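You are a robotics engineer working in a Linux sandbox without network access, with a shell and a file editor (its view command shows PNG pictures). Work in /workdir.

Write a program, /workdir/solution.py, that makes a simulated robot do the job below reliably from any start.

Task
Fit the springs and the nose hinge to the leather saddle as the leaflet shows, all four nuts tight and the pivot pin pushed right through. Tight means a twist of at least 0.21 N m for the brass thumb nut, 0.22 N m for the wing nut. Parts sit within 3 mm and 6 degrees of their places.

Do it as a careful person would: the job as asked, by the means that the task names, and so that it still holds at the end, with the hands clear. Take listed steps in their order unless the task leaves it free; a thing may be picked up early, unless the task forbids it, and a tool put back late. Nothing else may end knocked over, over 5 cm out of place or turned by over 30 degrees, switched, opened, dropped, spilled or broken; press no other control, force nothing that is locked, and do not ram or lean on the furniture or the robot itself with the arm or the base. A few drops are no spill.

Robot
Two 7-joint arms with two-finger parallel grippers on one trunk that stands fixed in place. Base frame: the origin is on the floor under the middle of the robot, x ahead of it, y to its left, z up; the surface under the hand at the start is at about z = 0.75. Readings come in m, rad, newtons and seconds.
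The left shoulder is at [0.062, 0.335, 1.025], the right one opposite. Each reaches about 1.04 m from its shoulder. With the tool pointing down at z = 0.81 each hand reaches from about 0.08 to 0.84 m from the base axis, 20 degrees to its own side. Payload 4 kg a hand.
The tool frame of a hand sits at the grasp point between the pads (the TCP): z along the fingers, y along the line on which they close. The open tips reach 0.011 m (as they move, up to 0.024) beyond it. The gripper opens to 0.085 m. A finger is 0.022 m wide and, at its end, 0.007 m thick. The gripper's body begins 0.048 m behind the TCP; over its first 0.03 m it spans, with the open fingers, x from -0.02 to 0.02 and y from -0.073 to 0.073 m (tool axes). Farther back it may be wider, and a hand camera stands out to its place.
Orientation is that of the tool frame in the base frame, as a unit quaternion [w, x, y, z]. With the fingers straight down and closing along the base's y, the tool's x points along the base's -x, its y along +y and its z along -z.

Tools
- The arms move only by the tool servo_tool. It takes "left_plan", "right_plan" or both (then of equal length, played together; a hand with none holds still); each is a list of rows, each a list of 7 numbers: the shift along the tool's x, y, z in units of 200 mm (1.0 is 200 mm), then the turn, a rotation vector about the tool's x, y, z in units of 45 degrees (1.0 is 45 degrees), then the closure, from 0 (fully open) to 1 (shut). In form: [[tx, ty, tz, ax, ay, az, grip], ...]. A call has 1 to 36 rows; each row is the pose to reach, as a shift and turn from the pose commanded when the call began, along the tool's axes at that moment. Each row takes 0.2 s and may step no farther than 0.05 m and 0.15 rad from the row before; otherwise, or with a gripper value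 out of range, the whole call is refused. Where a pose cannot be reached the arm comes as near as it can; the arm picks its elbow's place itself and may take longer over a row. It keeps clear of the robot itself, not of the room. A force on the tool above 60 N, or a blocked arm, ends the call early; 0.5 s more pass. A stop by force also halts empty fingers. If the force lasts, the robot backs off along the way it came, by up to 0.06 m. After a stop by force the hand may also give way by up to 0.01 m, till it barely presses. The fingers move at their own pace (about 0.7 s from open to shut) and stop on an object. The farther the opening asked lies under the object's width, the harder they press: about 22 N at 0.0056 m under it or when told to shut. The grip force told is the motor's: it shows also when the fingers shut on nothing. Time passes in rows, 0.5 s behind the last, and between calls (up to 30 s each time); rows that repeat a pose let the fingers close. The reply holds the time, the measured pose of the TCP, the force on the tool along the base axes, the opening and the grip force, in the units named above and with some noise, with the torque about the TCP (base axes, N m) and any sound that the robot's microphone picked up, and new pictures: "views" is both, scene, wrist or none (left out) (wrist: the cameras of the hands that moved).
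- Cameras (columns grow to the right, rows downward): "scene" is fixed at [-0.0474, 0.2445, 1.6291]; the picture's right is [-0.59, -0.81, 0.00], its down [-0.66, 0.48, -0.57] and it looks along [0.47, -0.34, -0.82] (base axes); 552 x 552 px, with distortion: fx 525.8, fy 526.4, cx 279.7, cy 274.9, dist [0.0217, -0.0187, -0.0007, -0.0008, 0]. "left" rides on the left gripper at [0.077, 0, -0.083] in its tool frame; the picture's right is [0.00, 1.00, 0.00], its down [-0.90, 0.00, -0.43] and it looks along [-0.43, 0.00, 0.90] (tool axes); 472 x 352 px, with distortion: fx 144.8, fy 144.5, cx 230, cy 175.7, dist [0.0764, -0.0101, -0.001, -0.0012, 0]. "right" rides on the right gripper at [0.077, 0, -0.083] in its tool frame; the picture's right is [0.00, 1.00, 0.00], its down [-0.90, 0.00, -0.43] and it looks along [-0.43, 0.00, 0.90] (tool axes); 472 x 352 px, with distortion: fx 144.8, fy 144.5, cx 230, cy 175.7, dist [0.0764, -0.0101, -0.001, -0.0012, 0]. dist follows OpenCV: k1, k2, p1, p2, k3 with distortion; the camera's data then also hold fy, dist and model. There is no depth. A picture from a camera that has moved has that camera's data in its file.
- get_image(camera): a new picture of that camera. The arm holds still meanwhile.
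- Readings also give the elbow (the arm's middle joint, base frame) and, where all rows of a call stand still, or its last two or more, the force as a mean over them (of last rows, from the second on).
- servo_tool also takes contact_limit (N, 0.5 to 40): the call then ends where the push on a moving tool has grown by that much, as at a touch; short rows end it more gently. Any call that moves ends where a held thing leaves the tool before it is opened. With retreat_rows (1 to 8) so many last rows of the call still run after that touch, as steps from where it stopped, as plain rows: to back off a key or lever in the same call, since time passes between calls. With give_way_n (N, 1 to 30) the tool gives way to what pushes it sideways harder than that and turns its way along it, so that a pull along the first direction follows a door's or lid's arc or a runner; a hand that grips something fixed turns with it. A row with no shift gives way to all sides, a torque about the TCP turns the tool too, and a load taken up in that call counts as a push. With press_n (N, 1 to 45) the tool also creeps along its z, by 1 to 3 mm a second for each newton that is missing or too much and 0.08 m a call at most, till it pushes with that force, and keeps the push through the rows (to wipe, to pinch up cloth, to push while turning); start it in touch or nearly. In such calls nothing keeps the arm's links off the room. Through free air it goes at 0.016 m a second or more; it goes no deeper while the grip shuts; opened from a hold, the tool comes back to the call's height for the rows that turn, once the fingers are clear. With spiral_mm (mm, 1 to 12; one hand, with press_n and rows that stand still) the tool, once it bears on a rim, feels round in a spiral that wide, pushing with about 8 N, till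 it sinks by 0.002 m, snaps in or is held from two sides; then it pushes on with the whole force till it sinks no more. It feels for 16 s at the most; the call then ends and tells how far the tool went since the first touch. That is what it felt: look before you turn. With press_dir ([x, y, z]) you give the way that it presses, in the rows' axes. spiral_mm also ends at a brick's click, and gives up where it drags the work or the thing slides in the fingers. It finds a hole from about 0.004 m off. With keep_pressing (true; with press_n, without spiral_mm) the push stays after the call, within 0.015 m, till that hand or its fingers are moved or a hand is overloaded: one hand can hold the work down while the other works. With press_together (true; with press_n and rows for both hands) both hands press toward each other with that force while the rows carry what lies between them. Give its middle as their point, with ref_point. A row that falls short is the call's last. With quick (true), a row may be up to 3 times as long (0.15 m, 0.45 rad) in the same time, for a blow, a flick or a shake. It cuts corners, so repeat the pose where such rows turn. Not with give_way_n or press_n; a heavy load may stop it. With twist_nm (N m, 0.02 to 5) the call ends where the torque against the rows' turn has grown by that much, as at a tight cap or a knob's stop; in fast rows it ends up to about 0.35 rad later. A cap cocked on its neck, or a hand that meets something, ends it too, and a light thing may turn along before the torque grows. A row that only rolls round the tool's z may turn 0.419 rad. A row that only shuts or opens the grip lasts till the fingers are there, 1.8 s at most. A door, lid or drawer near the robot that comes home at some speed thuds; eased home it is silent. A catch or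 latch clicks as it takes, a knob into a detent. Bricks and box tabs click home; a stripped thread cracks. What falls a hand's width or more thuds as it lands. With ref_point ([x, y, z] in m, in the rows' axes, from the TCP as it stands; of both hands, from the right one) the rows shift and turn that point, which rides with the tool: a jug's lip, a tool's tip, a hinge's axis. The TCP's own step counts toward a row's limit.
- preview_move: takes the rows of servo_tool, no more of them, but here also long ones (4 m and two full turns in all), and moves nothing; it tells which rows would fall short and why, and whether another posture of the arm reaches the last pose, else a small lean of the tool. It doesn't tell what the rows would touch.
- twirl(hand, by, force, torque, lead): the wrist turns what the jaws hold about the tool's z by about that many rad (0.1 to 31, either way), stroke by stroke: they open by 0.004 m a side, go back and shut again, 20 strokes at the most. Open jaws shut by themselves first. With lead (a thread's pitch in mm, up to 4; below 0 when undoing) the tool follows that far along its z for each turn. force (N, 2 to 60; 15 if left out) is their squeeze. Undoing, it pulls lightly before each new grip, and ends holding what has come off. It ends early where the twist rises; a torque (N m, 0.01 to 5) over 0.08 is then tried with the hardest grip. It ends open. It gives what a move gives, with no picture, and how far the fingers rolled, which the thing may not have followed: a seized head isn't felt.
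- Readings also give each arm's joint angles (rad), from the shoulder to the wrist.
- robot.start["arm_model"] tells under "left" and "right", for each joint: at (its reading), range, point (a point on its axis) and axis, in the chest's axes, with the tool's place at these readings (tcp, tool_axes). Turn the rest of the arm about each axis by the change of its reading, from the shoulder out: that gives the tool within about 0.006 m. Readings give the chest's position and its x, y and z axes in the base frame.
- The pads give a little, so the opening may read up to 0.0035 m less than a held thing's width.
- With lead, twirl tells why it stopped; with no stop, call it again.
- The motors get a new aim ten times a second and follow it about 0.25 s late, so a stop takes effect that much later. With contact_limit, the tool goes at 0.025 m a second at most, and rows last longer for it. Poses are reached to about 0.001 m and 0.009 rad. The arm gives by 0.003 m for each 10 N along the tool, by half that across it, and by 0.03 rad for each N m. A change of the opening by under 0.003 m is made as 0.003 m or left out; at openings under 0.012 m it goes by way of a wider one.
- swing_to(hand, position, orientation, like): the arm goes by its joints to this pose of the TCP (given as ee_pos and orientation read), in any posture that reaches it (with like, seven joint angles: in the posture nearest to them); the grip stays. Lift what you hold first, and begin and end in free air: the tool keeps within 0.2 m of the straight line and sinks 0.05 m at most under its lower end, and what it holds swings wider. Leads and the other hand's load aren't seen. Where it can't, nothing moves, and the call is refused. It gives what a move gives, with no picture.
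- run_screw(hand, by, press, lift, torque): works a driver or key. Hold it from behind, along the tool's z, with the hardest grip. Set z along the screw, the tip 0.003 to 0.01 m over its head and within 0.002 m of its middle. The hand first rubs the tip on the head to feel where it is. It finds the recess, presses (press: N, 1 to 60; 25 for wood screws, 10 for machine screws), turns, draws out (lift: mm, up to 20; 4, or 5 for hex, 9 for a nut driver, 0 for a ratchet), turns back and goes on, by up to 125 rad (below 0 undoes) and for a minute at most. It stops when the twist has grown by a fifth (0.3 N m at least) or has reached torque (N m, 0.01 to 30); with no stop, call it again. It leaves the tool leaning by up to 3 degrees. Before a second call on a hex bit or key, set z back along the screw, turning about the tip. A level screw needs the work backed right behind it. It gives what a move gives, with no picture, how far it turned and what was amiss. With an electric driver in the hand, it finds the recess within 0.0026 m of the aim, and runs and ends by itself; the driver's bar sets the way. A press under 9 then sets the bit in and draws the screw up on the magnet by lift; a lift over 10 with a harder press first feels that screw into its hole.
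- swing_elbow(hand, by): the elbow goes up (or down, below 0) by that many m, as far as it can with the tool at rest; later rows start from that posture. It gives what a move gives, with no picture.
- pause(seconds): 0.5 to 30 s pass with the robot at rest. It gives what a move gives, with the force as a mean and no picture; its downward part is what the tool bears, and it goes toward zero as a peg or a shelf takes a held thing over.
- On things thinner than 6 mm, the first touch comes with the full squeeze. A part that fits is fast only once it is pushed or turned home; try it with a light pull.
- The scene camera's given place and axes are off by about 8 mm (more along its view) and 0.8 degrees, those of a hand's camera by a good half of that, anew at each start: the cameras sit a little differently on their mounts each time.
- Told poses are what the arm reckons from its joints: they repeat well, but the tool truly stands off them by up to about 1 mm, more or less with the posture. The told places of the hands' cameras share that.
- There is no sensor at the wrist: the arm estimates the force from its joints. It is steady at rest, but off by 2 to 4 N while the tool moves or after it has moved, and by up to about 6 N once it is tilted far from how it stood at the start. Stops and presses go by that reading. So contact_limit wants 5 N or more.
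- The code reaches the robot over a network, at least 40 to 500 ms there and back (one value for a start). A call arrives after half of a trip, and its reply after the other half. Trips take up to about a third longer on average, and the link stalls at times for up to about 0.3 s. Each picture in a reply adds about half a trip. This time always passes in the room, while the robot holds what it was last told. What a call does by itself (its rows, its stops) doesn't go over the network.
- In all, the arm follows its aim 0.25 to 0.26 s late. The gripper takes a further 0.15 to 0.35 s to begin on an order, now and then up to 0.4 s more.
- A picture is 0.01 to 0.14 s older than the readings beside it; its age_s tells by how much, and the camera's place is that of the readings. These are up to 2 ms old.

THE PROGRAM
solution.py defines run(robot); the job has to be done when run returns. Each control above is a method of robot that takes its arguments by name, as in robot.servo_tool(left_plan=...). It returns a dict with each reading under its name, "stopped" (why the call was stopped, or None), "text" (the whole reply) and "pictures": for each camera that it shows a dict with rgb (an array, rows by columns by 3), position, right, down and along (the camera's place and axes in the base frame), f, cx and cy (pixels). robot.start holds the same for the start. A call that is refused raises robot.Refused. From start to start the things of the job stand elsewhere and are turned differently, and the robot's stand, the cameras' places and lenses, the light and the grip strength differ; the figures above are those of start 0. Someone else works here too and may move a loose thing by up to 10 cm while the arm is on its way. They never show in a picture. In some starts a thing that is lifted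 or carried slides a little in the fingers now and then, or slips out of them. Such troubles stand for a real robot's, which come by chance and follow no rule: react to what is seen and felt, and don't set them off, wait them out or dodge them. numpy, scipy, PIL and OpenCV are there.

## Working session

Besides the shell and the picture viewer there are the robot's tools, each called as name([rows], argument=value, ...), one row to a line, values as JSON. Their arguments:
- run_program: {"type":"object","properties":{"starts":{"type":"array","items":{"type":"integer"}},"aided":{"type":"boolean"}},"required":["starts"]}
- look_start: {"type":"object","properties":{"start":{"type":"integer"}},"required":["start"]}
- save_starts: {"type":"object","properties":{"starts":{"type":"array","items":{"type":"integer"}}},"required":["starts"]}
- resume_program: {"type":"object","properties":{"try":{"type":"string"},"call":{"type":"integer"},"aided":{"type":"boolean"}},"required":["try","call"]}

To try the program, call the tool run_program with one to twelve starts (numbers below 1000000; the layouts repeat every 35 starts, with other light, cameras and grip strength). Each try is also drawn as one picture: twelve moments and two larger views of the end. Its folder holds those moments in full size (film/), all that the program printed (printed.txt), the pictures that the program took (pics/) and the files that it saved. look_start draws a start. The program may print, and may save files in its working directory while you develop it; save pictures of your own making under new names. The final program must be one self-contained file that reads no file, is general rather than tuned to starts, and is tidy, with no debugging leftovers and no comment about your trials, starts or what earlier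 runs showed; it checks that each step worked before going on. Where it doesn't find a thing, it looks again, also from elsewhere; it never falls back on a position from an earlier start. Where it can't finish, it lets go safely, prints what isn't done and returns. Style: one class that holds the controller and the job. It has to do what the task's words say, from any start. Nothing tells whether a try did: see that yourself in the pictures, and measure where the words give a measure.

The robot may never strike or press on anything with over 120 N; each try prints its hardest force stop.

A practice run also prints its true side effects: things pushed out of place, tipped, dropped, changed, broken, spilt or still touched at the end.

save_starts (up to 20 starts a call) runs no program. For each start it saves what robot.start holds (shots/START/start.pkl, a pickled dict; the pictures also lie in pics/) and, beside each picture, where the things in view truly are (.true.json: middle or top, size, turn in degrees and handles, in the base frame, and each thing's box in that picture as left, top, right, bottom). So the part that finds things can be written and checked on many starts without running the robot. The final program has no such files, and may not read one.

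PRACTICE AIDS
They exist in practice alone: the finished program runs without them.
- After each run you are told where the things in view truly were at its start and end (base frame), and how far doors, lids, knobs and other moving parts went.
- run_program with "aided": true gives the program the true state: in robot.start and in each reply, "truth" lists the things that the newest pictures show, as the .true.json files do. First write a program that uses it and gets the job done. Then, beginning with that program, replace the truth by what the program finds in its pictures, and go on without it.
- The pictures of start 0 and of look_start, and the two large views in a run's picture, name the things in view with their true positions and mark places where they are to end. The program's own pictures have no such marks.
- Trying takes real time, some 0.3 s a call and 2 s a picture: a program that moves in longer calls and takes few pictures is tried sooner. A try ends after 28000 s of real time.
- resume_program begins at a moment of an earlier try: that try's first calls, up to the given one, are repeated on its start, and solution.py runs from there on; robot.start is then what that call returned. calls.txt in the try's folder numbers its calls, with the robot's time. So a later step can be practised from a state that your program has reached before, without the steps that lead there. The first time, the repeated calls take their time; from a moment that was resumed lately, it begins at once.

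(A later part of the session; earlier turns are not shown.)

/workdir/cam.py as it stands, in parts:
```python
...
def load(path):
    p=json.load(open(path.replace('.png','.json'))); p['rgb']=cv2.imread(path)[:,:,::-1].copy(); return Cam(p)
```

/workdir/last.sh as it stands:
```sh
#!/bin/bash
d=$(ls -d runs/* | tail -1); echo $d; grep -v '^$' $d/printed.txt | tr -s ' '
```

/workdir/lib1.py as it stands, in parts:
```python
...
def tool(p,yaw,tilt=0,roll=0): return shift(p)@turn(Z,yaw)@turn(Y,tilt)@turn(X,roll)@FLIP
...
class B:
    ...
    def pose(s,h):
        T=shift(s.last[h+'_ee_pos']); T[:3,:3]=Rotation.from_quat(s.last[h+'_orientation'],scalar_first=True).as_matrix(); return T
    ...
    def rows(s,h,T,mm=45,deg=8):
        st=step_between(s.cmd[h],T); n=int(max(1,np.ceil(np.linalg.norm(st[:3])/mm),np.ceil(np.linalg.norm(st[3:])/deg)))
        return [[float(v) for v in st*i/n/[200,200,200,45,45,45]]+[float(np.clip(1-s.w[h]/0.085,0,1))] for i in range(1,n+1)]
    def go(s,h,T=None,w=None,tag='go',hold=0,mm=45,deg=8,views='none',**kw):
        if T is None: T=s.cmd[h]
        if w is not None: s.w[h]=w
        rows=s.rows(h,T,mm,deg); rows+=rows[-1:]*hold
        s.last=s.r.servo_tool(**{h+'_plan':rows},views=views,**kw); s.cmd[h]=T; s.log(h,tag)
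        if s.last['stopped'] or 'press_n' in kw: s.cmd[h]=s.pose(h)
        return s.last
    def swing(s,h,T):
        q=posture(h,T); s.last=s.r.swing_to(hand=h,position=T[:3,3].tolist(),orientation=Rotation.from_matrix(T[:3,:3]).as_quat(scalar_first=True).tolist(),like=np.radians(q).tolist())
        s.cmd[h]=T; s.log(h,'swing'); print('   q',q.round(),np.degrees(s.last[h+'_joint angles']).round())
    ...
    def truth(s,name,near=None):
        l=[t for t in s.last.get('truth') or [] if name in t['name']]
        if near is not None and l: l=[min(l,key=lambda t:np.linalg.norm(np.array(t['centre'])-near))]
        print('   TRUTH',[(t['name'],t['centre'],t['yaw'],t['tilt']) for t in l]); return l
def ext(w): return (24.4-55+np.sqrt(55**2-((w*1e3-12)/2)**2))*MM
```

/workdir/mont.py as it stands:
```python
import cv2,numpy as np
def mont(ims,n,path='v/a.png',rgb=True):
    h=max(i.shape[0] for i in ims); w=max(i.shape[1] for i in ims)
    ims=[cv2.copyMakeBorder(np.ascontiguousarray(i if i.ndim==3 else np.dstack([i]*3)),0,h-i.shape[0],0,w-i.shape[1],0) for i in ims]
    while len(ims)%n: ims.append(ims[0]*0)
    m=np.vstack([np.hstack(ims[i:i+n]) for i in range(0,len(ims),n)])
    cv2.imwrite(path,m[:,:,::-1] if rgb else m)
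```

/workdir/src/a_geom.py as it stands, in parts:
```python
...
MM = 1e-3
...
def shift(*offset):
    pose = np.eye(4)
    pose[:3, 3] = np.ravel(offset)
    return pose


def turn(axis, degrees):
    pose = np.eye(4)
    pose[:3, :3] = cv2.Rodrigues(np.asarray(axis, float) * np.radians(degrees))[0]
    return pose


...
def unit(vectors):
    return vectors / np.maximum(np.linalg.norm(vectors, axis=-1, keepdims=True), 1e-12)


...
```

View /workdir/v/a.png

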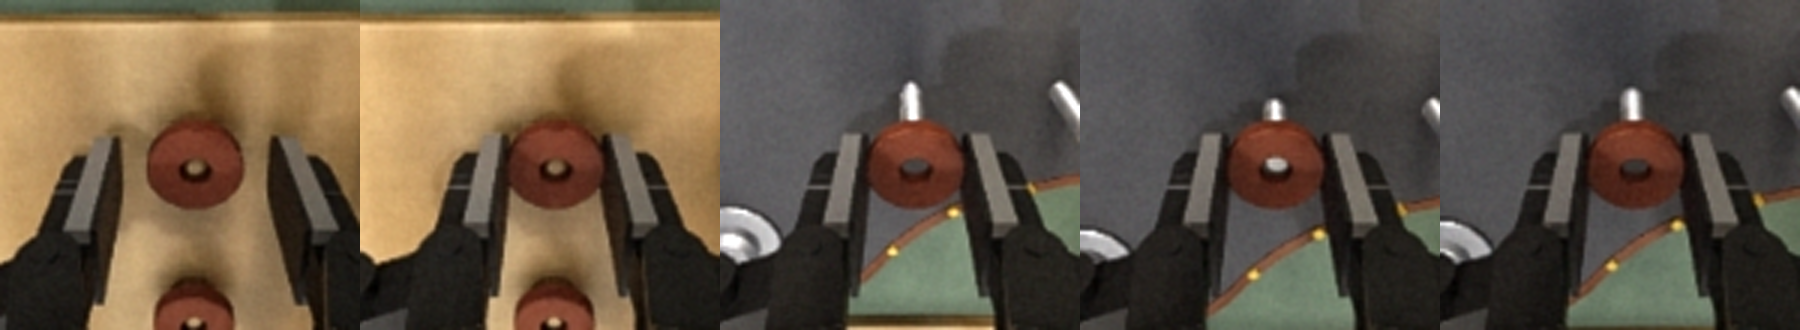

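```bash
cd /workdir && cat >> lib1.py <<'E'
SADDLE=shift(0.5546,-0.1711,0.75)@turn(Z,-0.41)
BIAS={'left':shift(0.0003,0.0013,0),'right':shift(-0.00015,-0.0002,0)}
def up(T,d): return shift(0,0,d)@T
def held(x,z,w,yaw=0,tilt=0):
    "tool pose in the part frame with the middle of the tips at (x,0,z) mm"
    return tool([x*MM,0,z*MM],yaw,tilt)@shift(0,0,-ext(w*MM))
def pick(b,h,P,G,w,swing=True,lift=0.09):
    T=P@G; b.quiet=True
    if swing: b.swing(h,up(T,0.12))
    else: b.go(h,up(T,0.09))
    b.go(h,up(T,0.03),w=(w+14)*MM,hold=1); b.go(h,T,mm=10,hold=1); b.quiet=False; b.go(h,w=0,tag='grip',views='wrist'); b.quiet=True; b.go(h,up(T,lift)); b.quiet=False
def peck(b,h,T,top,depth,need=0.003,way=-Z):
    "T seated pose; top: travel from first touch to seated"
    hexa=[(0,0)]+[(r*np.cos(a),r*np.sin(a)) for r,n in((1,6),(2,12)) for a in np.arange(n)*2*np.pi/n]
    u=unit(np.cross(way,X+.01*Z)); v=np.cross(way,u)
    for dx,dy in hexa:
        P=shift((u*dx+v*dy)*MM)@T; b.quiet=True
        b.go(h,shift(-way*(top+0.003))@P,hold=1); b.quiet=False
        b.go(h,shift(-way*(top-depth))@P,contact_limit=5,mm=1,tag=f'peck {dx:.1f} {dy:.1f}')
        got=top-(T[:3,3]-b.pose(h)[:3,3])@way; print('     depth',round(got*1e3,1))
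        if got>need: return True
def release(b,h,w,lift=0.08):
    b.quiet=True; b.go(h,w=(w+10)*MM); b.go(h,up(b.cmd[h],lift),views='wrist',tag='released'); b.quiet=False
E
sed -i 's/^        print(f"{r\[.clock.\]} {tag} p"/        if not getattr(s,"quiet",0) or r["stopped"]: print(f"{r['"'"'clock'"'"']} {tag} p"/' lib1.py
cat src/a_geom.py lib1.py > solution.py; cat >> solution.py <<'E'
def run(robot):
    b=B(robot); h='left'
    b.swing('right',tool([0.35,-0.5,1.0],90))
    for p,w,x,z in (((0.44,0.055,0.767),28,-78,47),((0.375,0.055,0.767),28,-133.7,47),((0.5114,0.129,0.76),16,-78,53),((0.726,0.1495,0.75),16,-133.7,53)):
        G=held(0,1,w,-90); pick(b,h,shift(p),G,w,lift=0.18 if p[0]>.5 else 0.09)
        T=BIAS[h]@SADDLE@shift(x*MM,0,z*MM)@G
        b.go(h,up(T,0.13 if p[0]>.5 else 0.05)); peck(b,h,T,(77.2-z)*MM,(80-z)*MM); release(b,h,w,0.12)
    b.swing('left',tool([0.35,0.35,1.0],-90)); h='right'
    G=held(-15,-3,37.4,0); pick(b,h,shift(.4903,-.4774,.768)@turn(Z,3.83),G,37.4)
    T=BIAS[h]@SADDLE@shift(-133.7*MM,0,64*MM)@G
    b.go(h,up(T,0.05),views='wrist'); peck(b,h,T,13.2*MM,16*MM); release(b,h,37.4,0.1)
    P=shift(.4435,-.3758,.7677)@turn(Z,4)@turn(Y,-90)
    G=held(-6,14.5,38,0,90); pick(b,h,P,G,38,lift=0.04); b.truth('wing')
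    P=shift(.36,-.28,.7577)@turn(Z,90)@turn(Y,-90)
    b.go(h,up(P@G,0.05)); b.go(h,up(P@G,0.004)); b.go(h,up(P@G,-0.003),contact_limit=5,mm=1,tag='put'); release(b,h,38,0.03); b.truth('wing')
    G=held(-6.5+11*np.sin(np.radians(50)),16-11*np.cos(np.radians(50)),38,0,40); pick(b,h,P,G,38,lift=0.04,swing=False); b.truth('wing')
    P=shift(.40,-.30,.75)@turn(Z,180)
    b.go(h,up(P@G,0.08),views='wrist'); b.go(h,up(P@G,0.004)); b.go(h,up(P@G,-0.003),contact_limit=5,mm=1,tag='put',views='wrist'); b.truth('wing'); release(b,h,38,0.03); b.truth('wing')
    print('\n'*2500)
E
```

```text
(no output)
```

run_program(starts=[0], aided=true)

```text
start 0: the program crashed; ended at 20 s after 9 calls; force stops 0; side effects: seat pad1 is still touched; picture: runs/008_start0/film.png
truly, at the start (base frame, m): coil spring middle [0.655, 0.037, 0.769], turned -90.0 degrees; spring cup middle [0.761, 0.066, 0.757], turned -172.0 degrees; thick leather washer middle [0.44, 0.12, 0.77], turned -90.0 degrees; coil spring middle [0.565, 0.114, 0.794], turned 123.0 degrees; spring cup middle [0.299, 0.14, 0.757], turned 141.0 degrees; thick leather washer middle [0.44, 0.055, 0.77], turned -90.0 degrees; spring cross bar middle [0.473, -0.56, 0.783], turned -11.0 degrees; thick leather washer middle [0.375, 0.12, 0.77], turned -90.0 degrees; hinge spacer middle [0.511, 0.128, 0.765], turned 155.0 degrees; thick leather washer middle [0.375, 0.055, 0.77], turned -90.0 degrees; hinge spacer middle [0.726, 0.149, 0.755], turned 16.0 degrees; nose hinge middle [0.493, -0.477, 0.782], turned -86.0 degrees; pivot block middle [0.622, -0.35, 0.787], turned -1.0 degrees; pivot pin middle [0.623, -0.413, 0.78], turned -86.0 degrees; brass thumb nut middle [0.575, 0.197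, 0.767], turned -90.0 degrees; brass thumb nut middle [0.507, 0.197, 0.767], turned -90.0 degrees
truly, at the end (base frame, m): coil spring middle [0.655, 0.037, 0.769], turned -90.0 degrees; thick leather washer middle [0.44, 0.12, 0.77], turned -90.0 degrees; coil spring middle [0.565, 0.114, 0.794], turned 123.0 degrees; spring cup middle [0.299, 0.14, 0.757], turned 141.0 degrees; thick leather washer middle [0.477, -0.17, 0.833], turned -90.0 degrees; spring cross bar middle [0.473, -0.56, 0.783], turned -11.0 degrees; thick leather washer middle [0.375, 0.055, 0.77], turned -90.0 degrees; hinge spacer middle [0.726, 0.149, 0.755], turned 16.0 degrees; nose hinge middle [0.493, -0.477, 0.782], turned -86.0 degrees; pivot block middle [0.622, -0.35, 0.787], turned -1.0 degrees; pivot pin middle [0.623, -0.413, 0.78], turned -86.0 degrees; brass thumb nut middle [0.575, 0.197, 0.767], turned -90.0 degrees; brass thumb nut middle [0.507, 0.197, 0.767], turned -90.0 degrees; wing nut middle [0.381, -0.399, 0.768], turned -77.0 degrees; wing nut middle [0.433, -0.376, 0.768], turned -86.0 degrees; leather saddle middle [0.483, -0.17, 0.824], turned -90.0 degrees
2.7 swing p [ 350.  -500.3  999.6] e [-0.3  0.   0.4  0.2 -0.   0.2] F [0.0, 1.0, 1.5] M [-0.06, -0.02, -0.08] w 85.1 0.0 
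   q [-82.  13. -62. 108.  12.  66. 106.] [-79.  15. -59. 107.  14.  67. 105.]
   q [ 18.  31. -27.  94.  16.  59.  40.] [ 19.  32. -27.  93.  16.  59.  40.]
15.1 grip p [440.   55.2 791.7] e [-0.2  0.   0.1  0.1 -0.1  0.2] F [1.2, -0.3, -0.4] M [-0.01, 0.19, 0.07] w 28.1 21.6 
18.6 go p [ 476.9 -169.1  872.1] e [-0.1  0.  -0.3  0.2 -0.  -0.2] F [0.6, 0.1, 0.1] M [-0.02, -0.01, -0.1] w 28.1 21.6 
Traceback (most recent call last):
  File "solution.py", line 259, in run
    b.go(h,up(T,0.13 if p[0]>.5 else 0.05)); peck(b,h,T,(77.2-z)*MM,(80-z)*MM); release(b,h,w,0.12)
                                             ~~~~^^^^^^^^^^^^^^^^^^^^^^^^^^^^^
  File "solution.py", line 248, in peck
    b.go(h,shift(-way*(top-depth))@P,contact_limit=5,mm=1,tag=f'peck {dx:.1f} {dy:.1f}')
    ~~~~^^^^^^^^^^^^^^^^^^^^^^^^^^^^^^^^^^^^^^^^^^^^^^^^^^^^^^^^^^^^^^^^^^^^^^^^^^^^^^^^
  File "solution.py", line 217, in go
    s.last=s.r.servo_tool(**{h+'_plan':rows},views=views,**kw); s.cmd[h]=T; s.log(h,tag)
           ~~~~~~~~~~~~~~^^^^^^^^^^^^^^^^^^^^^^^^^^^^^^^^^^^^^
Refused: the rows must be a list of 1 to 36 entries
```

```bash
cd /workdir && ./last.sh | sed -e 's/M \[[^]]*\]//' | grep -v '^ q \[' | cut -c1-200; python3 - <<'E'
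import pickle,glob
S=pickle.load(open(sorted(glob.glob('runs/*/shots.pkl'))[-1],'rb'))
from mont import *
mont([cv2.resize(s['rgb'][110:260,145:315],None,fx=2,fy=2,interpolation=cv2.INTER_CUBIC) for s in S[-10:]],5)
E
```

```text
runs/008_start0
2.7 swing p [ 350. -500.3 999.6] e [-0.3 0. 0.4 0.2 -0. 0.2] F [0.0, 1.0, 1.5]  w 85.1 0.0 
15.1 grip p [440. 55.2 791.7] e [-0.2 0. 0.1 0.1 -0.1 0.2] F [1.2, -0.3, -0.4]  w 28.1 21.6 
18.6 go p [ 476.9 -169.1 872.1] e [-0.1 0. -0.3 0.2 -0. -0.2] F [0.6, 0.1, 0.1]  w 28.1 21.6 
Traceback (most recent call last):
 File "solution.py", line 259, in run
 b.go(h,up(T,0.13 if p[0]>.5 else 0.05)); peck(b,h,T,(77.2-z)*MM,(80-z)*MM); release(b,h,w,0.12)
 ~~~~^^^^^^^^^^^^^^^^^^^^^^^^^^^^^
 File "solution.py", line 248, in peck
 b.go(h,shift(-way*(top-depth))@P,contact_limit=5,mm=1,tag=f'peck {dx:.1f} {dy:.1f}')
 ~~~~^^^^^^^^^^^^^^^^^^^^^^^^^^^^^^^^^^^^^^^^^^^^^^^^^^^^^^^^^^^^^^^^^^^^^^^^^^^^^^^^
 File "solution.py", line 217, in go
 s.last=s.r.servo_tool(**{h+'_plan':rows},views=views,**kw); s.cmd[h]=T; s.log(h,tag)
 ~~~~~~~~~~~~~~^^^^^^^^^^^^^^^^^^^^^^^^^^^^^^^^^^^^^
Refused: the rows must be a list of 1 to 36 entries
```

View /workdir/v/a.png

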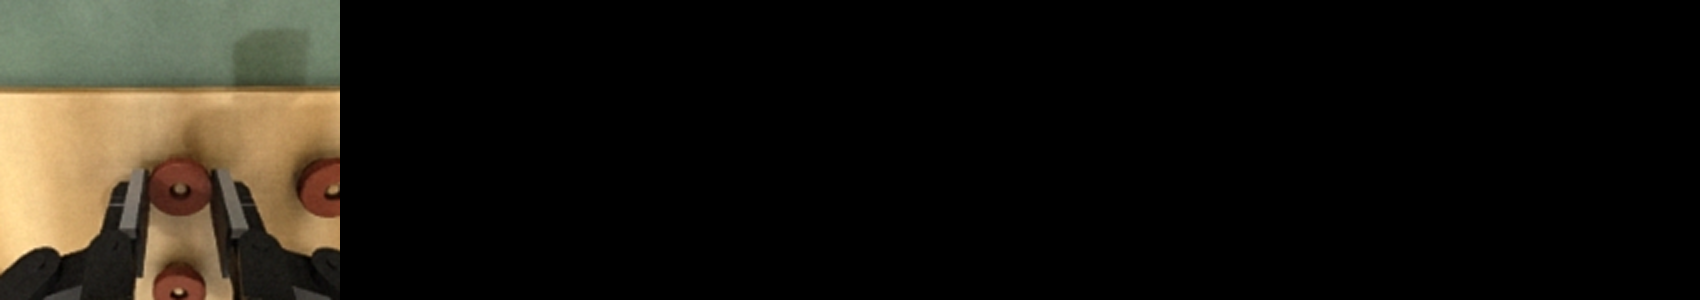

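```bash
cd /workdir && sed -i 's|n=int(max(1,np.ceil(np.linalg.norm(st\[:3\])/mm),np.ceil(np.linalg.norm(st\[3:\])/deg)))|n=min(34,int(max(1,np.ceil(np.linalg.norm(st[:3])/mm),np.ceil(np.linalg.norm(st[3:])/deg))))|' lib1.py solution.py && cat > show.sh <<'E'
#!/bin/bash
./last.sh | sed -e 's/M \[[^]]*, \([^],]*\)\]/Mz \1/' -e 's/ e \[[^]]*\]//' -e 's/stopped in row [0-9]* ([a-z]* hand): //' | grep -v '^ q \[' | cut -c1-${2:-260}
python3 - <<P
import pickle,glob
S=pickle.load(open(sorted(glob.glob('runs/*/shots.pkl'))[-1],'rb'))
from mont import *
mont([cv2.resize(s['rgb'][110:260,145:315],None,fx=2,fy=2,interpolation=cv2.INTER_CUBIC) for s in S[-${1:-10}:]],5)
P
E
chmod +x show.sh
```

```text
(no output)
```

run_program(starts=[0], aided=true)

```text
start 0: the program ran to its end; ended at 239 s after 110 calls; force stops 0; side effects: none; picture: runs/009_start0/film.png
truly, at the start (base frame, m): coil spring middle [0.655, 0.037, 0.769], turned -90.0 degrees; spring cup middle [0.761, 0.066, 0.757], turned -172.0 degrees; thick leather washer middle [0.44, 0.12, 0.77], turned -90.0 degrees; coil spring middle [0.565, 0.114, 0.794], turned 123.0 degrees; spring cup middle [0.299, 0.14, 0.757], turned 141.0 degrees; thick leather washer middle [0.44, 0.055, 0.77], turned -90.0 degrees; spring cross bar middle [0.473, -0.56, 0.783], turned -11.0 degrees; thick leather washer middle [0.375, 0.12, 0.77], turned -90.0 degrees; hinge spacer middle [0.511, 0.128, 0.765], turned 155.0 degrees; thick leather washer middle [0.375, 0.055, 0.77], turned -90.0 degrees; hinge spacer middle [0.726, 0.149, 0.755], turned 16.0 degrees; nose hinge middle [0.493, -0.477, 0.782], turned -86.0 degrees; pivot block middle [0.622, -0.35, 0.787], turned -1.0 degrees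; pivot pin middle [0.623, -0.413, 0.78], turned -86.0 degrees; brass thumb nut middle [0.575, 0.197, 0.767], turned -90.0 degrees; brass thumb nut middle [0.507, 0.197, 0.767], turned -90.0 degrees
truly, at the end (base frame, m): coil spring middle [0.655, 0.037, 0.769], turned -90.0 degrees; spring cup middle [0.761, 0.066, 0.757], turned -172.0 degrees; thick leather washer middle [0.44, 0.12, 0.77], turned -90.0 degrees; coil spring middle [0.569, 0.112, 0.794], turned 124.0 degrees; spring cup middle [0.299, 0.14, 0.757], turned 141.0 degrees; thick leather washer middle [0.477, -0.17, 0.799], turned -91.0 degrees; spring cross bar middle [0.473, -0.56, 0.783], turned -11.0 degrees; thick leather washer middle [0.375, 0.12, 0.77], turned -90.0 degrees; hinge spacer middle [0.511, 0.128, 0.765], turned 155.0 degrees; thick leather washer middle [0.421, -0.17, 0.799], turned -87.0 degrees; hinge spacer middle [0.422, -0.17, 0.807], turned 19.0 degrees; nose hinge middle [0.421, -0.17, 0.828], turned -90.0 degrees; pivot block middle [0.622, -0.35, 0.787], turned -1.0 degrees; pivot pin middle [0.623, -0.413, 0.78], turned -86.0 degrees; brass thumb nut middle [0.575, 0.197, 0.767], turned -90.0 degrees; brass thumb nut middle [0.507, 0.197, 0.767], turned -90.0 degrees
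```

```bash
cd /workdir && ./show.sh 10
```

```text
runs/009_start0
2.6 swing p [ 349.4 -500.4 1000.2] F [-0.4, 1.0, 1.8] Mz -0.11 w 85.1 0.0 
15.1 grip p [440.2 54.7 791.6] F [1.4, -0.1, -0.1] Mz 0.06 w 28.1 21.1 
18.5 go p [ 477. -168.7 870.9] F [2.1, 0.2, -0.6] Mz -0.02 w 28.1 22.0 
27.4 peck 0.0 0.0 p [ 476.9 -169.4 820.6] F [0.5, 0.6, 1.4] Mz 0.05 w 28.1 21.7 
 depth 31.4
39.3 grip p [375.2 54.7 792.3] F [1.8, 0.1, 0.0] Mz 0.06 w 28.1 22.4 
42.9 go p [ 421.3 -168.9 871.5] F [0.6, 1.0, -0.8] Mz -0.05 w 28.1 21.8 
47.5 peck 0.0 0.0 p [ 421.1 -169.4 842.2] F [0.7, -1.9, -1.6] Mz 0.1 w 28.1 21.8 ['TOUCH']
 depth 9.8
58.4 grip p [517.5 127. 805.2] F [-1.1, 3.3, 29.7] Mz -0.04 w 0.0 18.0 
62.7 go p [ 477. -168.9 957.8] F [0.3, 0.0, -0.8] Mz -0.04 w 0.0 17.5 
67.0 peck 0.0 0.0 p [ 477.3 -169. 851.3] F [0.0, 2.2, -0.5] Mz 0.03 w 0.0 17.8 ['TOUCH']
 depth 1.3
70.9 peck 1.0 0.0 p [ 476.8 -170.4 851.5] F [0.8, 0.3, -0.2] Mz 0.03 w 0.0 17.4 ['TOUCH']
 depth 1.1
74.7 peck 0.5 0.9 p [ 475.7 -169.2 851.2] F [0.2, 0.4, 0.2] Mz 0.01 w 0.0 17.7 ['TOUCH']
 depth 1.4
78.8 peck -0.5 0.9 p [ 476.1 -169.8 851.4] F [1.3, -0.3, -0.2] Mz -0.04 w 0.0 17.5 ['TOUCH']
 depth 1.2
82.6 peck -1.0 0.0 p [ 476.5 -167.7 851.4] F [-0.8, 0.4, 0.9] Mz -0.11 w 0.0 17.4 ['TOUCH']
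 depth 1.2
86.4 peck -0.5 -0.9 p [ 478.4 -168.8 851.5] F [2.1, 0.7, 1.6] Mz 0.01 w 0.0 17.4 ['TOUCH']
 depth 1.1
90.5 peck 0.5 -0.9 p [ 477.6 -169.8 851.5] F [1.7, -0.2, 0.2] Mz -0.06 w 0.0 17.4 ['TOUCH']
 depth 1.1
94.5 peck 2.0 0.0 p [ 476.9 -171.8 851.4] F [0.1, 1.5, -0.5] Mz -0.02 w 0.0 17.3 ['TOUCH']
 depth 1.2
98.5 peck 1.7 1.0 p [ 475.8 -170.5 851.3] F [0.4, 0.8, 0.5] Mz -0.08 w 0.0 18.1 ['TOUCH']
 depth 1.3
102.3 peck 1.0 1.7 p [ 475. -170.3 851.2] F [1.3, 1.5, 1.2] Mz -0.05 w 0.0 18.1 ['TOUCH']
 depth 1.4
106.0 peck 0.0 2.0 p [ 475.1 -169.1 851.5] F [1.0, 0.4, 0.8] Mz 0.0 w 0.0 18.5 ['TOUCH']
 depth 1.1
109.8 peck -1.0 1.7 p [ 475.2 -167.9 851.4] F [0.5, -0.9, 1.0] Mz -0.06 w 0.0 17.2 ['TOUCH']
 depth 1.2
113.6 peck -1.7 1.0 p [ 475.8 -167.3 851.4] F [0.6, 0.8, 0.0] Mz -0.12 w 0.0 17.8 ['TOUCH']
 depth 1.2
117.7 peck -2.0 0.0 p [ 476.9 -167.3 851.4] F [1.3, 0.0, -0.7] Mz -0.11 w 0.0 17.6 ['TOUCH']
 depth 1.2
121.3 peck -1.7 -1.0 p [ 477.9 -168.2 851.4] F [1.6, 0.2, 1.5] Mz -0.03 w 0.0 17.8 ['TOUCH']
 depth 1.2
125.0 peck -1.0 -1.7 p [ 479. -167.7 851. ] F [-0.7, 1.6, 1.4] Mz 0.13 w 0.0 17.6 ['TOUCH']
 depth 1.6
128.9 peck -0.0 -2.0 p [ 479. -169.5 851.4] F [0.2, 0.4, 1.2] Mz 0.21 w 0.0 17.5 ['TOUCH']
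 depth 1.2
132.7 peck 1.0 -1.7 p [ 478.5 -170.6 851.5] F [-0.4, 1.5, 0.7] Mz 0.17 w 0.0 17.4 ['TOUCH']
 depth 1.1
136.6 peck 1.7 -1.0 p [ 478. -170.6 851.3] F [1.3, -0.3, 0.3] Mz -0.01 w 0.0 18.0 ['TOUCH']
 depth 1.3
149.8 grip p [727. 149.3 776.2] F [-0.4, 0.9, 1.5] Mz 0.15 w 16.7 21.8 
154.9 go p [ 421.5 -169.4 959.2] F [1.3, 1.8, -0.9] Mz -0.09 w 16.3 21.9 
160.7 peck 0.0 0.0 p [ 420.9 -169.4 841.2] F [1.3, -1.7, -1.1] Mz 0.06 w 16.3 22.1 ['TOUCH']
 depth 11.4
171.9 swing p [ 350.3 350. 1000.1] F [0.0, 0.5, 0.5] Mz -0.02 w 25.5 0.0 
183.3 grip p [ 475.3 -478.2 788.2] F [-0.8, 0.2, 4.9] Mz 0.18 w 38.0 21.3 
187.9 go p [ 407.1 -170.8 884.3] F [0.0, 0.5, -3.2] Mz -0.09 w 38.0 21.5 
191.6 peck 0.0 0.0 p [ 406.9 -170.9 847.5] F [0.8, -0.5, -0.9] Mz 0.09 w 38.0 22.0 ['TOUCH']
 depth -0.4
198.4 peck 1.0 0.0 p [ 404.6 -170.1 833.2] F [0.8, 0.8, -0.8] Mz 0.09 w 38.0 21.7 ['TOUCH']
 depth 13.9
209.6 grip p [ 430.7 -376.7 790.8] F [-0.4, 0.7, 14.7] Mz -0.11 w 25.5 21.4 
 TRUTH []
213.8 go p [ 359.2 -294.3 824.5] F [-0.4, 0.2, 0.0] Mz -0.16 w 16.0 21.7 
215.1 go p [ 361. -292.2 783. ] F [0.8, 3.3, 13.9] Mz 0.11 w 16.0 21.3 
217.2 put p [ 361.3 -290.9 780.1] F [0.4, -0.5, 3.0] Mz -0.05 w 16.0 21.6 ['TOUCH']
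 TRUTH []
227.5 grip p [ 359.7 -306.6 774.1] F [4.9, -2.7, -1.1] Mz 0.65 w 0.0 17.3 
 TRUTH []
232.0 go p [ 376.5 -301.6 844. ] F [0.3, 0.0, 2.7] Mz -0.05 w 0.0 17.1 ['right hand out of reach, approached as far as the arm can: row 11 (row 11: joint 4 at its end (1 is at the shoulder); short by 0.001 m and 0.07 rad)']
233.3 go p [ 376.6 -301.9 843.7] F [1.7, -1.0, 2.4] Mz 0.08 w 0.0 17.8 ['right hand out of reach, approached as far as the arm can: row 1 (row 1: joint 4 at its end (1 is at the shoulder); short by 0.037 m and 0.0 rad)']
235.7 put p [ 377.1 -299. 838.3] F [2.6, -1.0, 0.5] Mz 0.24 w 0.0 17.6 
 TRUTH []
 TRUTH []
```

View /workdir/v/a.png

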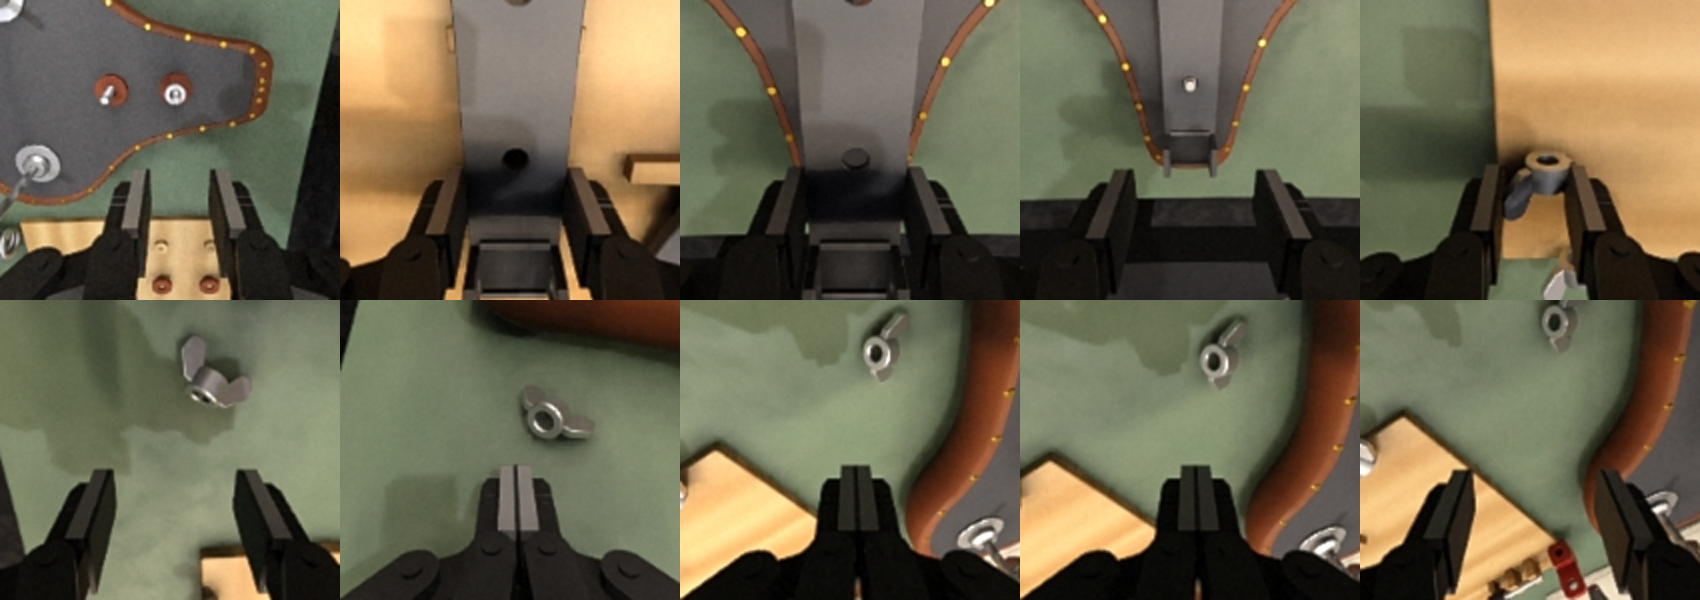

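```bash
cd /workdir
cat src/a_geom.py lib1.py > solution.py; cat >> solution.py <<'E'
def run(robot):
    b=B(robot); h='right'
    b.swing('left',tool([0.35,0.35,1.0],-90))
    for P in (shift(.4435,-.3758,.7677)@turn(Z,4)@turn(Y,-90), shift(.381,-.399,.7677)@turn(Z,13)@shift(0.0105,0,0)@turn(Y,-90)):
        T=P@held(-5,14.5,38,0,90)@turn(Z,180)
        b.swing(h,up(T@turn(Z,40),0.1)); b.go(h,up(T,0.03),w=0.056); b.go(h,T,mm=10,views='wrist'); print(b.truth('wing'))
        for w in (46,43,40,37):
            b.go(h,w=w*MM,views='wrist',hold=1); b.truth('wing',P[:3,3])
        b.go(h,up(T,0.02),views='wrist',mm=5); b.truth('wing',P[:3,3])
        b.go(h,hold=30,views='wrist'); b.truth('wing',P[:3,3])
        b.go(h,up(T,0.002)); b.go(h,w=0.056); b.go(h,up(T,0.1))
    print('\n'*2500)
E
```

```text
(no output)
```

run_program(starts=[0], aided=true)

```text
start 0: the program ran to its end; ended at 57 s after 25 calls; force stops 0; side effects: none; picture: runs/010_start0/film.png
truly, at the start (base frame, m): coil spring middle [0.655, 0.037, 0.769], turned -90.0 degrees; spring cup middle [0.761, 0.066, 0.757], turned -172.0 degrees; thick leather washer middle [0.44, 0.12, 0.77], turned -90.0 degrees; coil spring middle [0.565, 0.114, 0.794], turned 123.0 degrees; spring cup middle [0.299, 0.14, 0.757], turned 141.0 degrees; thick leather washer middle [0.44, 0.055, 0.77], turned -90.0 degrees; spring cross bar middle [0.473, -0.56, 0.783], turned -11.0 degrees; thick leather washer middle [0.375, 0.12, 0.77], turned -90.0 degrees; hinge spacer middle [0.511, 0.128, 0.765], turned 155.0 degrees; thick leather washer middle [0.375, 0.055, 0.77], turned -90.0 degrees; hinge spacer middle [0.726, 0.149, 0.755], turned 16.0 degrees; nose hinge middle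 [0.493, -0.477, 0.782], turned -86.0 degrees; pivot block middle [0.622, -0.35, 0.787], turned -1.0 degrees; pivot pin middle [0.623, -0.413, 0.78], turned -86.0 degrees; brass thumb nut middle [0.575, 0.197, 0.767], turned -90.0 degrees; brass thumb nut middle [0.507, 0.197, 0.767], turned -90.0 degrees
truly, at the end (base frame, m): coil spring middle [0.655, 0.037, 0.769], turned -90.0 degrees; spring cup middle [0.761, 0.066, 0.757], turned -172.0 degrees; thick leather washer middle [0.44, 0.12, 0.77], turned -90.0 degrees; coil spring middle [0.565, 0.114, 0.794], turned 123.0 degrees; spring cup middle [0.299, 0.14, 0.757], turned 141.0 degrees; thick leather washer middle [0.44, 0.055, 0.77], turned -90.0 degrees; spring cross bar middle [0.473, -0.56, 0.783], turned -11.0 degrees; thick leather washer middle [0.375, 0.12, 0.77], turned -90.0 degrees; hinge spacer middle [0.511, 0.128, 0.765], turned 155.0 degrees; thick leather washer middle [0.375, 0.055, 0.77], turned -90.0 degrees; hinge spacer middle [0.726, 0.149, 0.755], turned 16.0 degrees; nose hinge middle [0.493, -0.477, 0.782], turned -86.0 degrees; pivot block middle [0.622, -0.35, 0.787], turned -1.0 degrees; pivot pin middle [0.623, -0.413, 0.78], turned -86.0 degrees; brass thumb nut middle [0.575, 0.197, 0.767], turned -90.0 degrees; brass thumb nut middle [0.507, 0.197, 0.767], turned -90.0 degrees
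```

```bash
cd /workdir && ./show.sh 14 400
```

```text
runs/010_start0
5.2 swing p [349.7 350. 999.4] F [2.9, 1.3, -0.3] Mz 0.11 w 85.1 0.0 
8.3 swing p [ 428.9 -377.2 885.8] F [0.1, 0.3, -0.5] Mz 0.03 w 85.1 0.1 
10.2 go p [ 428.4 -376.5 815.3] F [-0.4, 0.4, 0.8] Mz 0.12 w 55.9 0.0 
11.8 go p [ 429.2 -376.1 784.9] F [-1.0, -0.2, 2.7] Mz 0.04 w 55.9 0.1 
 TRUTH []
[]
13.6 go p [ 429.2 -376.3 785.3] F [-1.0, 0.0, 2.8] Mz 0.05 w 46.0 0.0 
 TRUTH []
15.5 go p [ 429.2 -376.3 785.3] F [-0.9, -0.1, 2.8] Mz 0.05 w 43.3 0.0 
 TRUTH []
16.9 go p [ 429.2 -376.3 785.3] F [-1.0, 0.1, 2.8] Mz 0.04 w 39.9 0.1 
 TRUTH []
18.8 go p [ 429.2 -376.3 785.3] F [-0.9, -0.1, 2.9] Mz 0.05 w 38.8 2.5 
 TRUTH []
20.9 go p [ 428.6 -376.9 805.6] F [-0.1, -1.0, -0.1] Mz -0.18 w 38.8 2.7 
 TRUTH []
28.1 go p [ 428.5 -376.8 805.3] F [-0.1, -1.1, -0.1] Mz -0.18 w 38.8 3.0 
 TRUTH []
29.3 go p [ 428.8 -376.7 787.1] F [1.6, 1.5, 1.1] Mz 0.2 w 38.8 2.5 
30.7 go p [ 428.8 -376.7 787.5] F [1.7, 1.5, 1.2] Mz 0.2 w 56.2 0.0 
32.1 go p [ 428.5 -376.2 885.4] F [1.5, 0.6, -0.8] Mz -0.12 w 56.2 0.2 
34.2 swing p [ 376.3 -399.8 885.6] F [0.4, -0.6, 0.9] Mz -0.08 w 56.2 0.1 
36.0 go p [ 376.8 -399.7 815.1] F [1.0, -0.6, 3.7] Mz 0.19 w 56.2 0.1 
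37.7 go p [ 377.1 -399.3 785.6] F [0.1, -0.5, 1.2] Mz 0.06 w 56.2 0.1 
 TRUTH []
[]
39.5 go p [ 377.2 -399.4 785.9] F [0.1, -0.5, 1.2] Mz 0.06 w 46.4 0.1 
 TRUTH []
40.9 go p [ 377.2 -399.4 785.9] F [0.2, -0.6, 1.2] Mz 0.06 w 43.3 0.0 
 TRUTH []
42.4 go p [ 377.2 -399.6 786.1] F [0.2, -0.8, 1.4] Mz 0.03 w 40.3 0.4 
 TRUTH []
43.8 go p [ 377.4 -399.8 786.3] F [0.5, -1.0, 1.9] Mz -0.01 w 37.6 0.1 
 TRUTH []
45.8 go p [ 377.6 -399.7 805.4] F [0.3, -1.1, -0.1] Mz -0.12 w 37.6 0.0 
 TRUTH []
53.0 go p [ 377.4 -399.4 805.1] F [0.3, -1.1, -0.1] Mz -0.13 w 37.6 0.0 
 TRUTH []
54.2 go p [ 376.7 -399.8 786.8] F [0.0, 0.2, 1.4] Mz 0.06 w 37.6 0.1 
55.8 go p [ 376.7 -399.9 787.1] F [0.1, 0.2, 1.4] Mz 0.05 w 56.2 0.0 
57.3 go p [ 377.4 -400. 885.8] F [-0.2, 0.3, 0.3] Mz -0.03 w 56.2 0.0 
```

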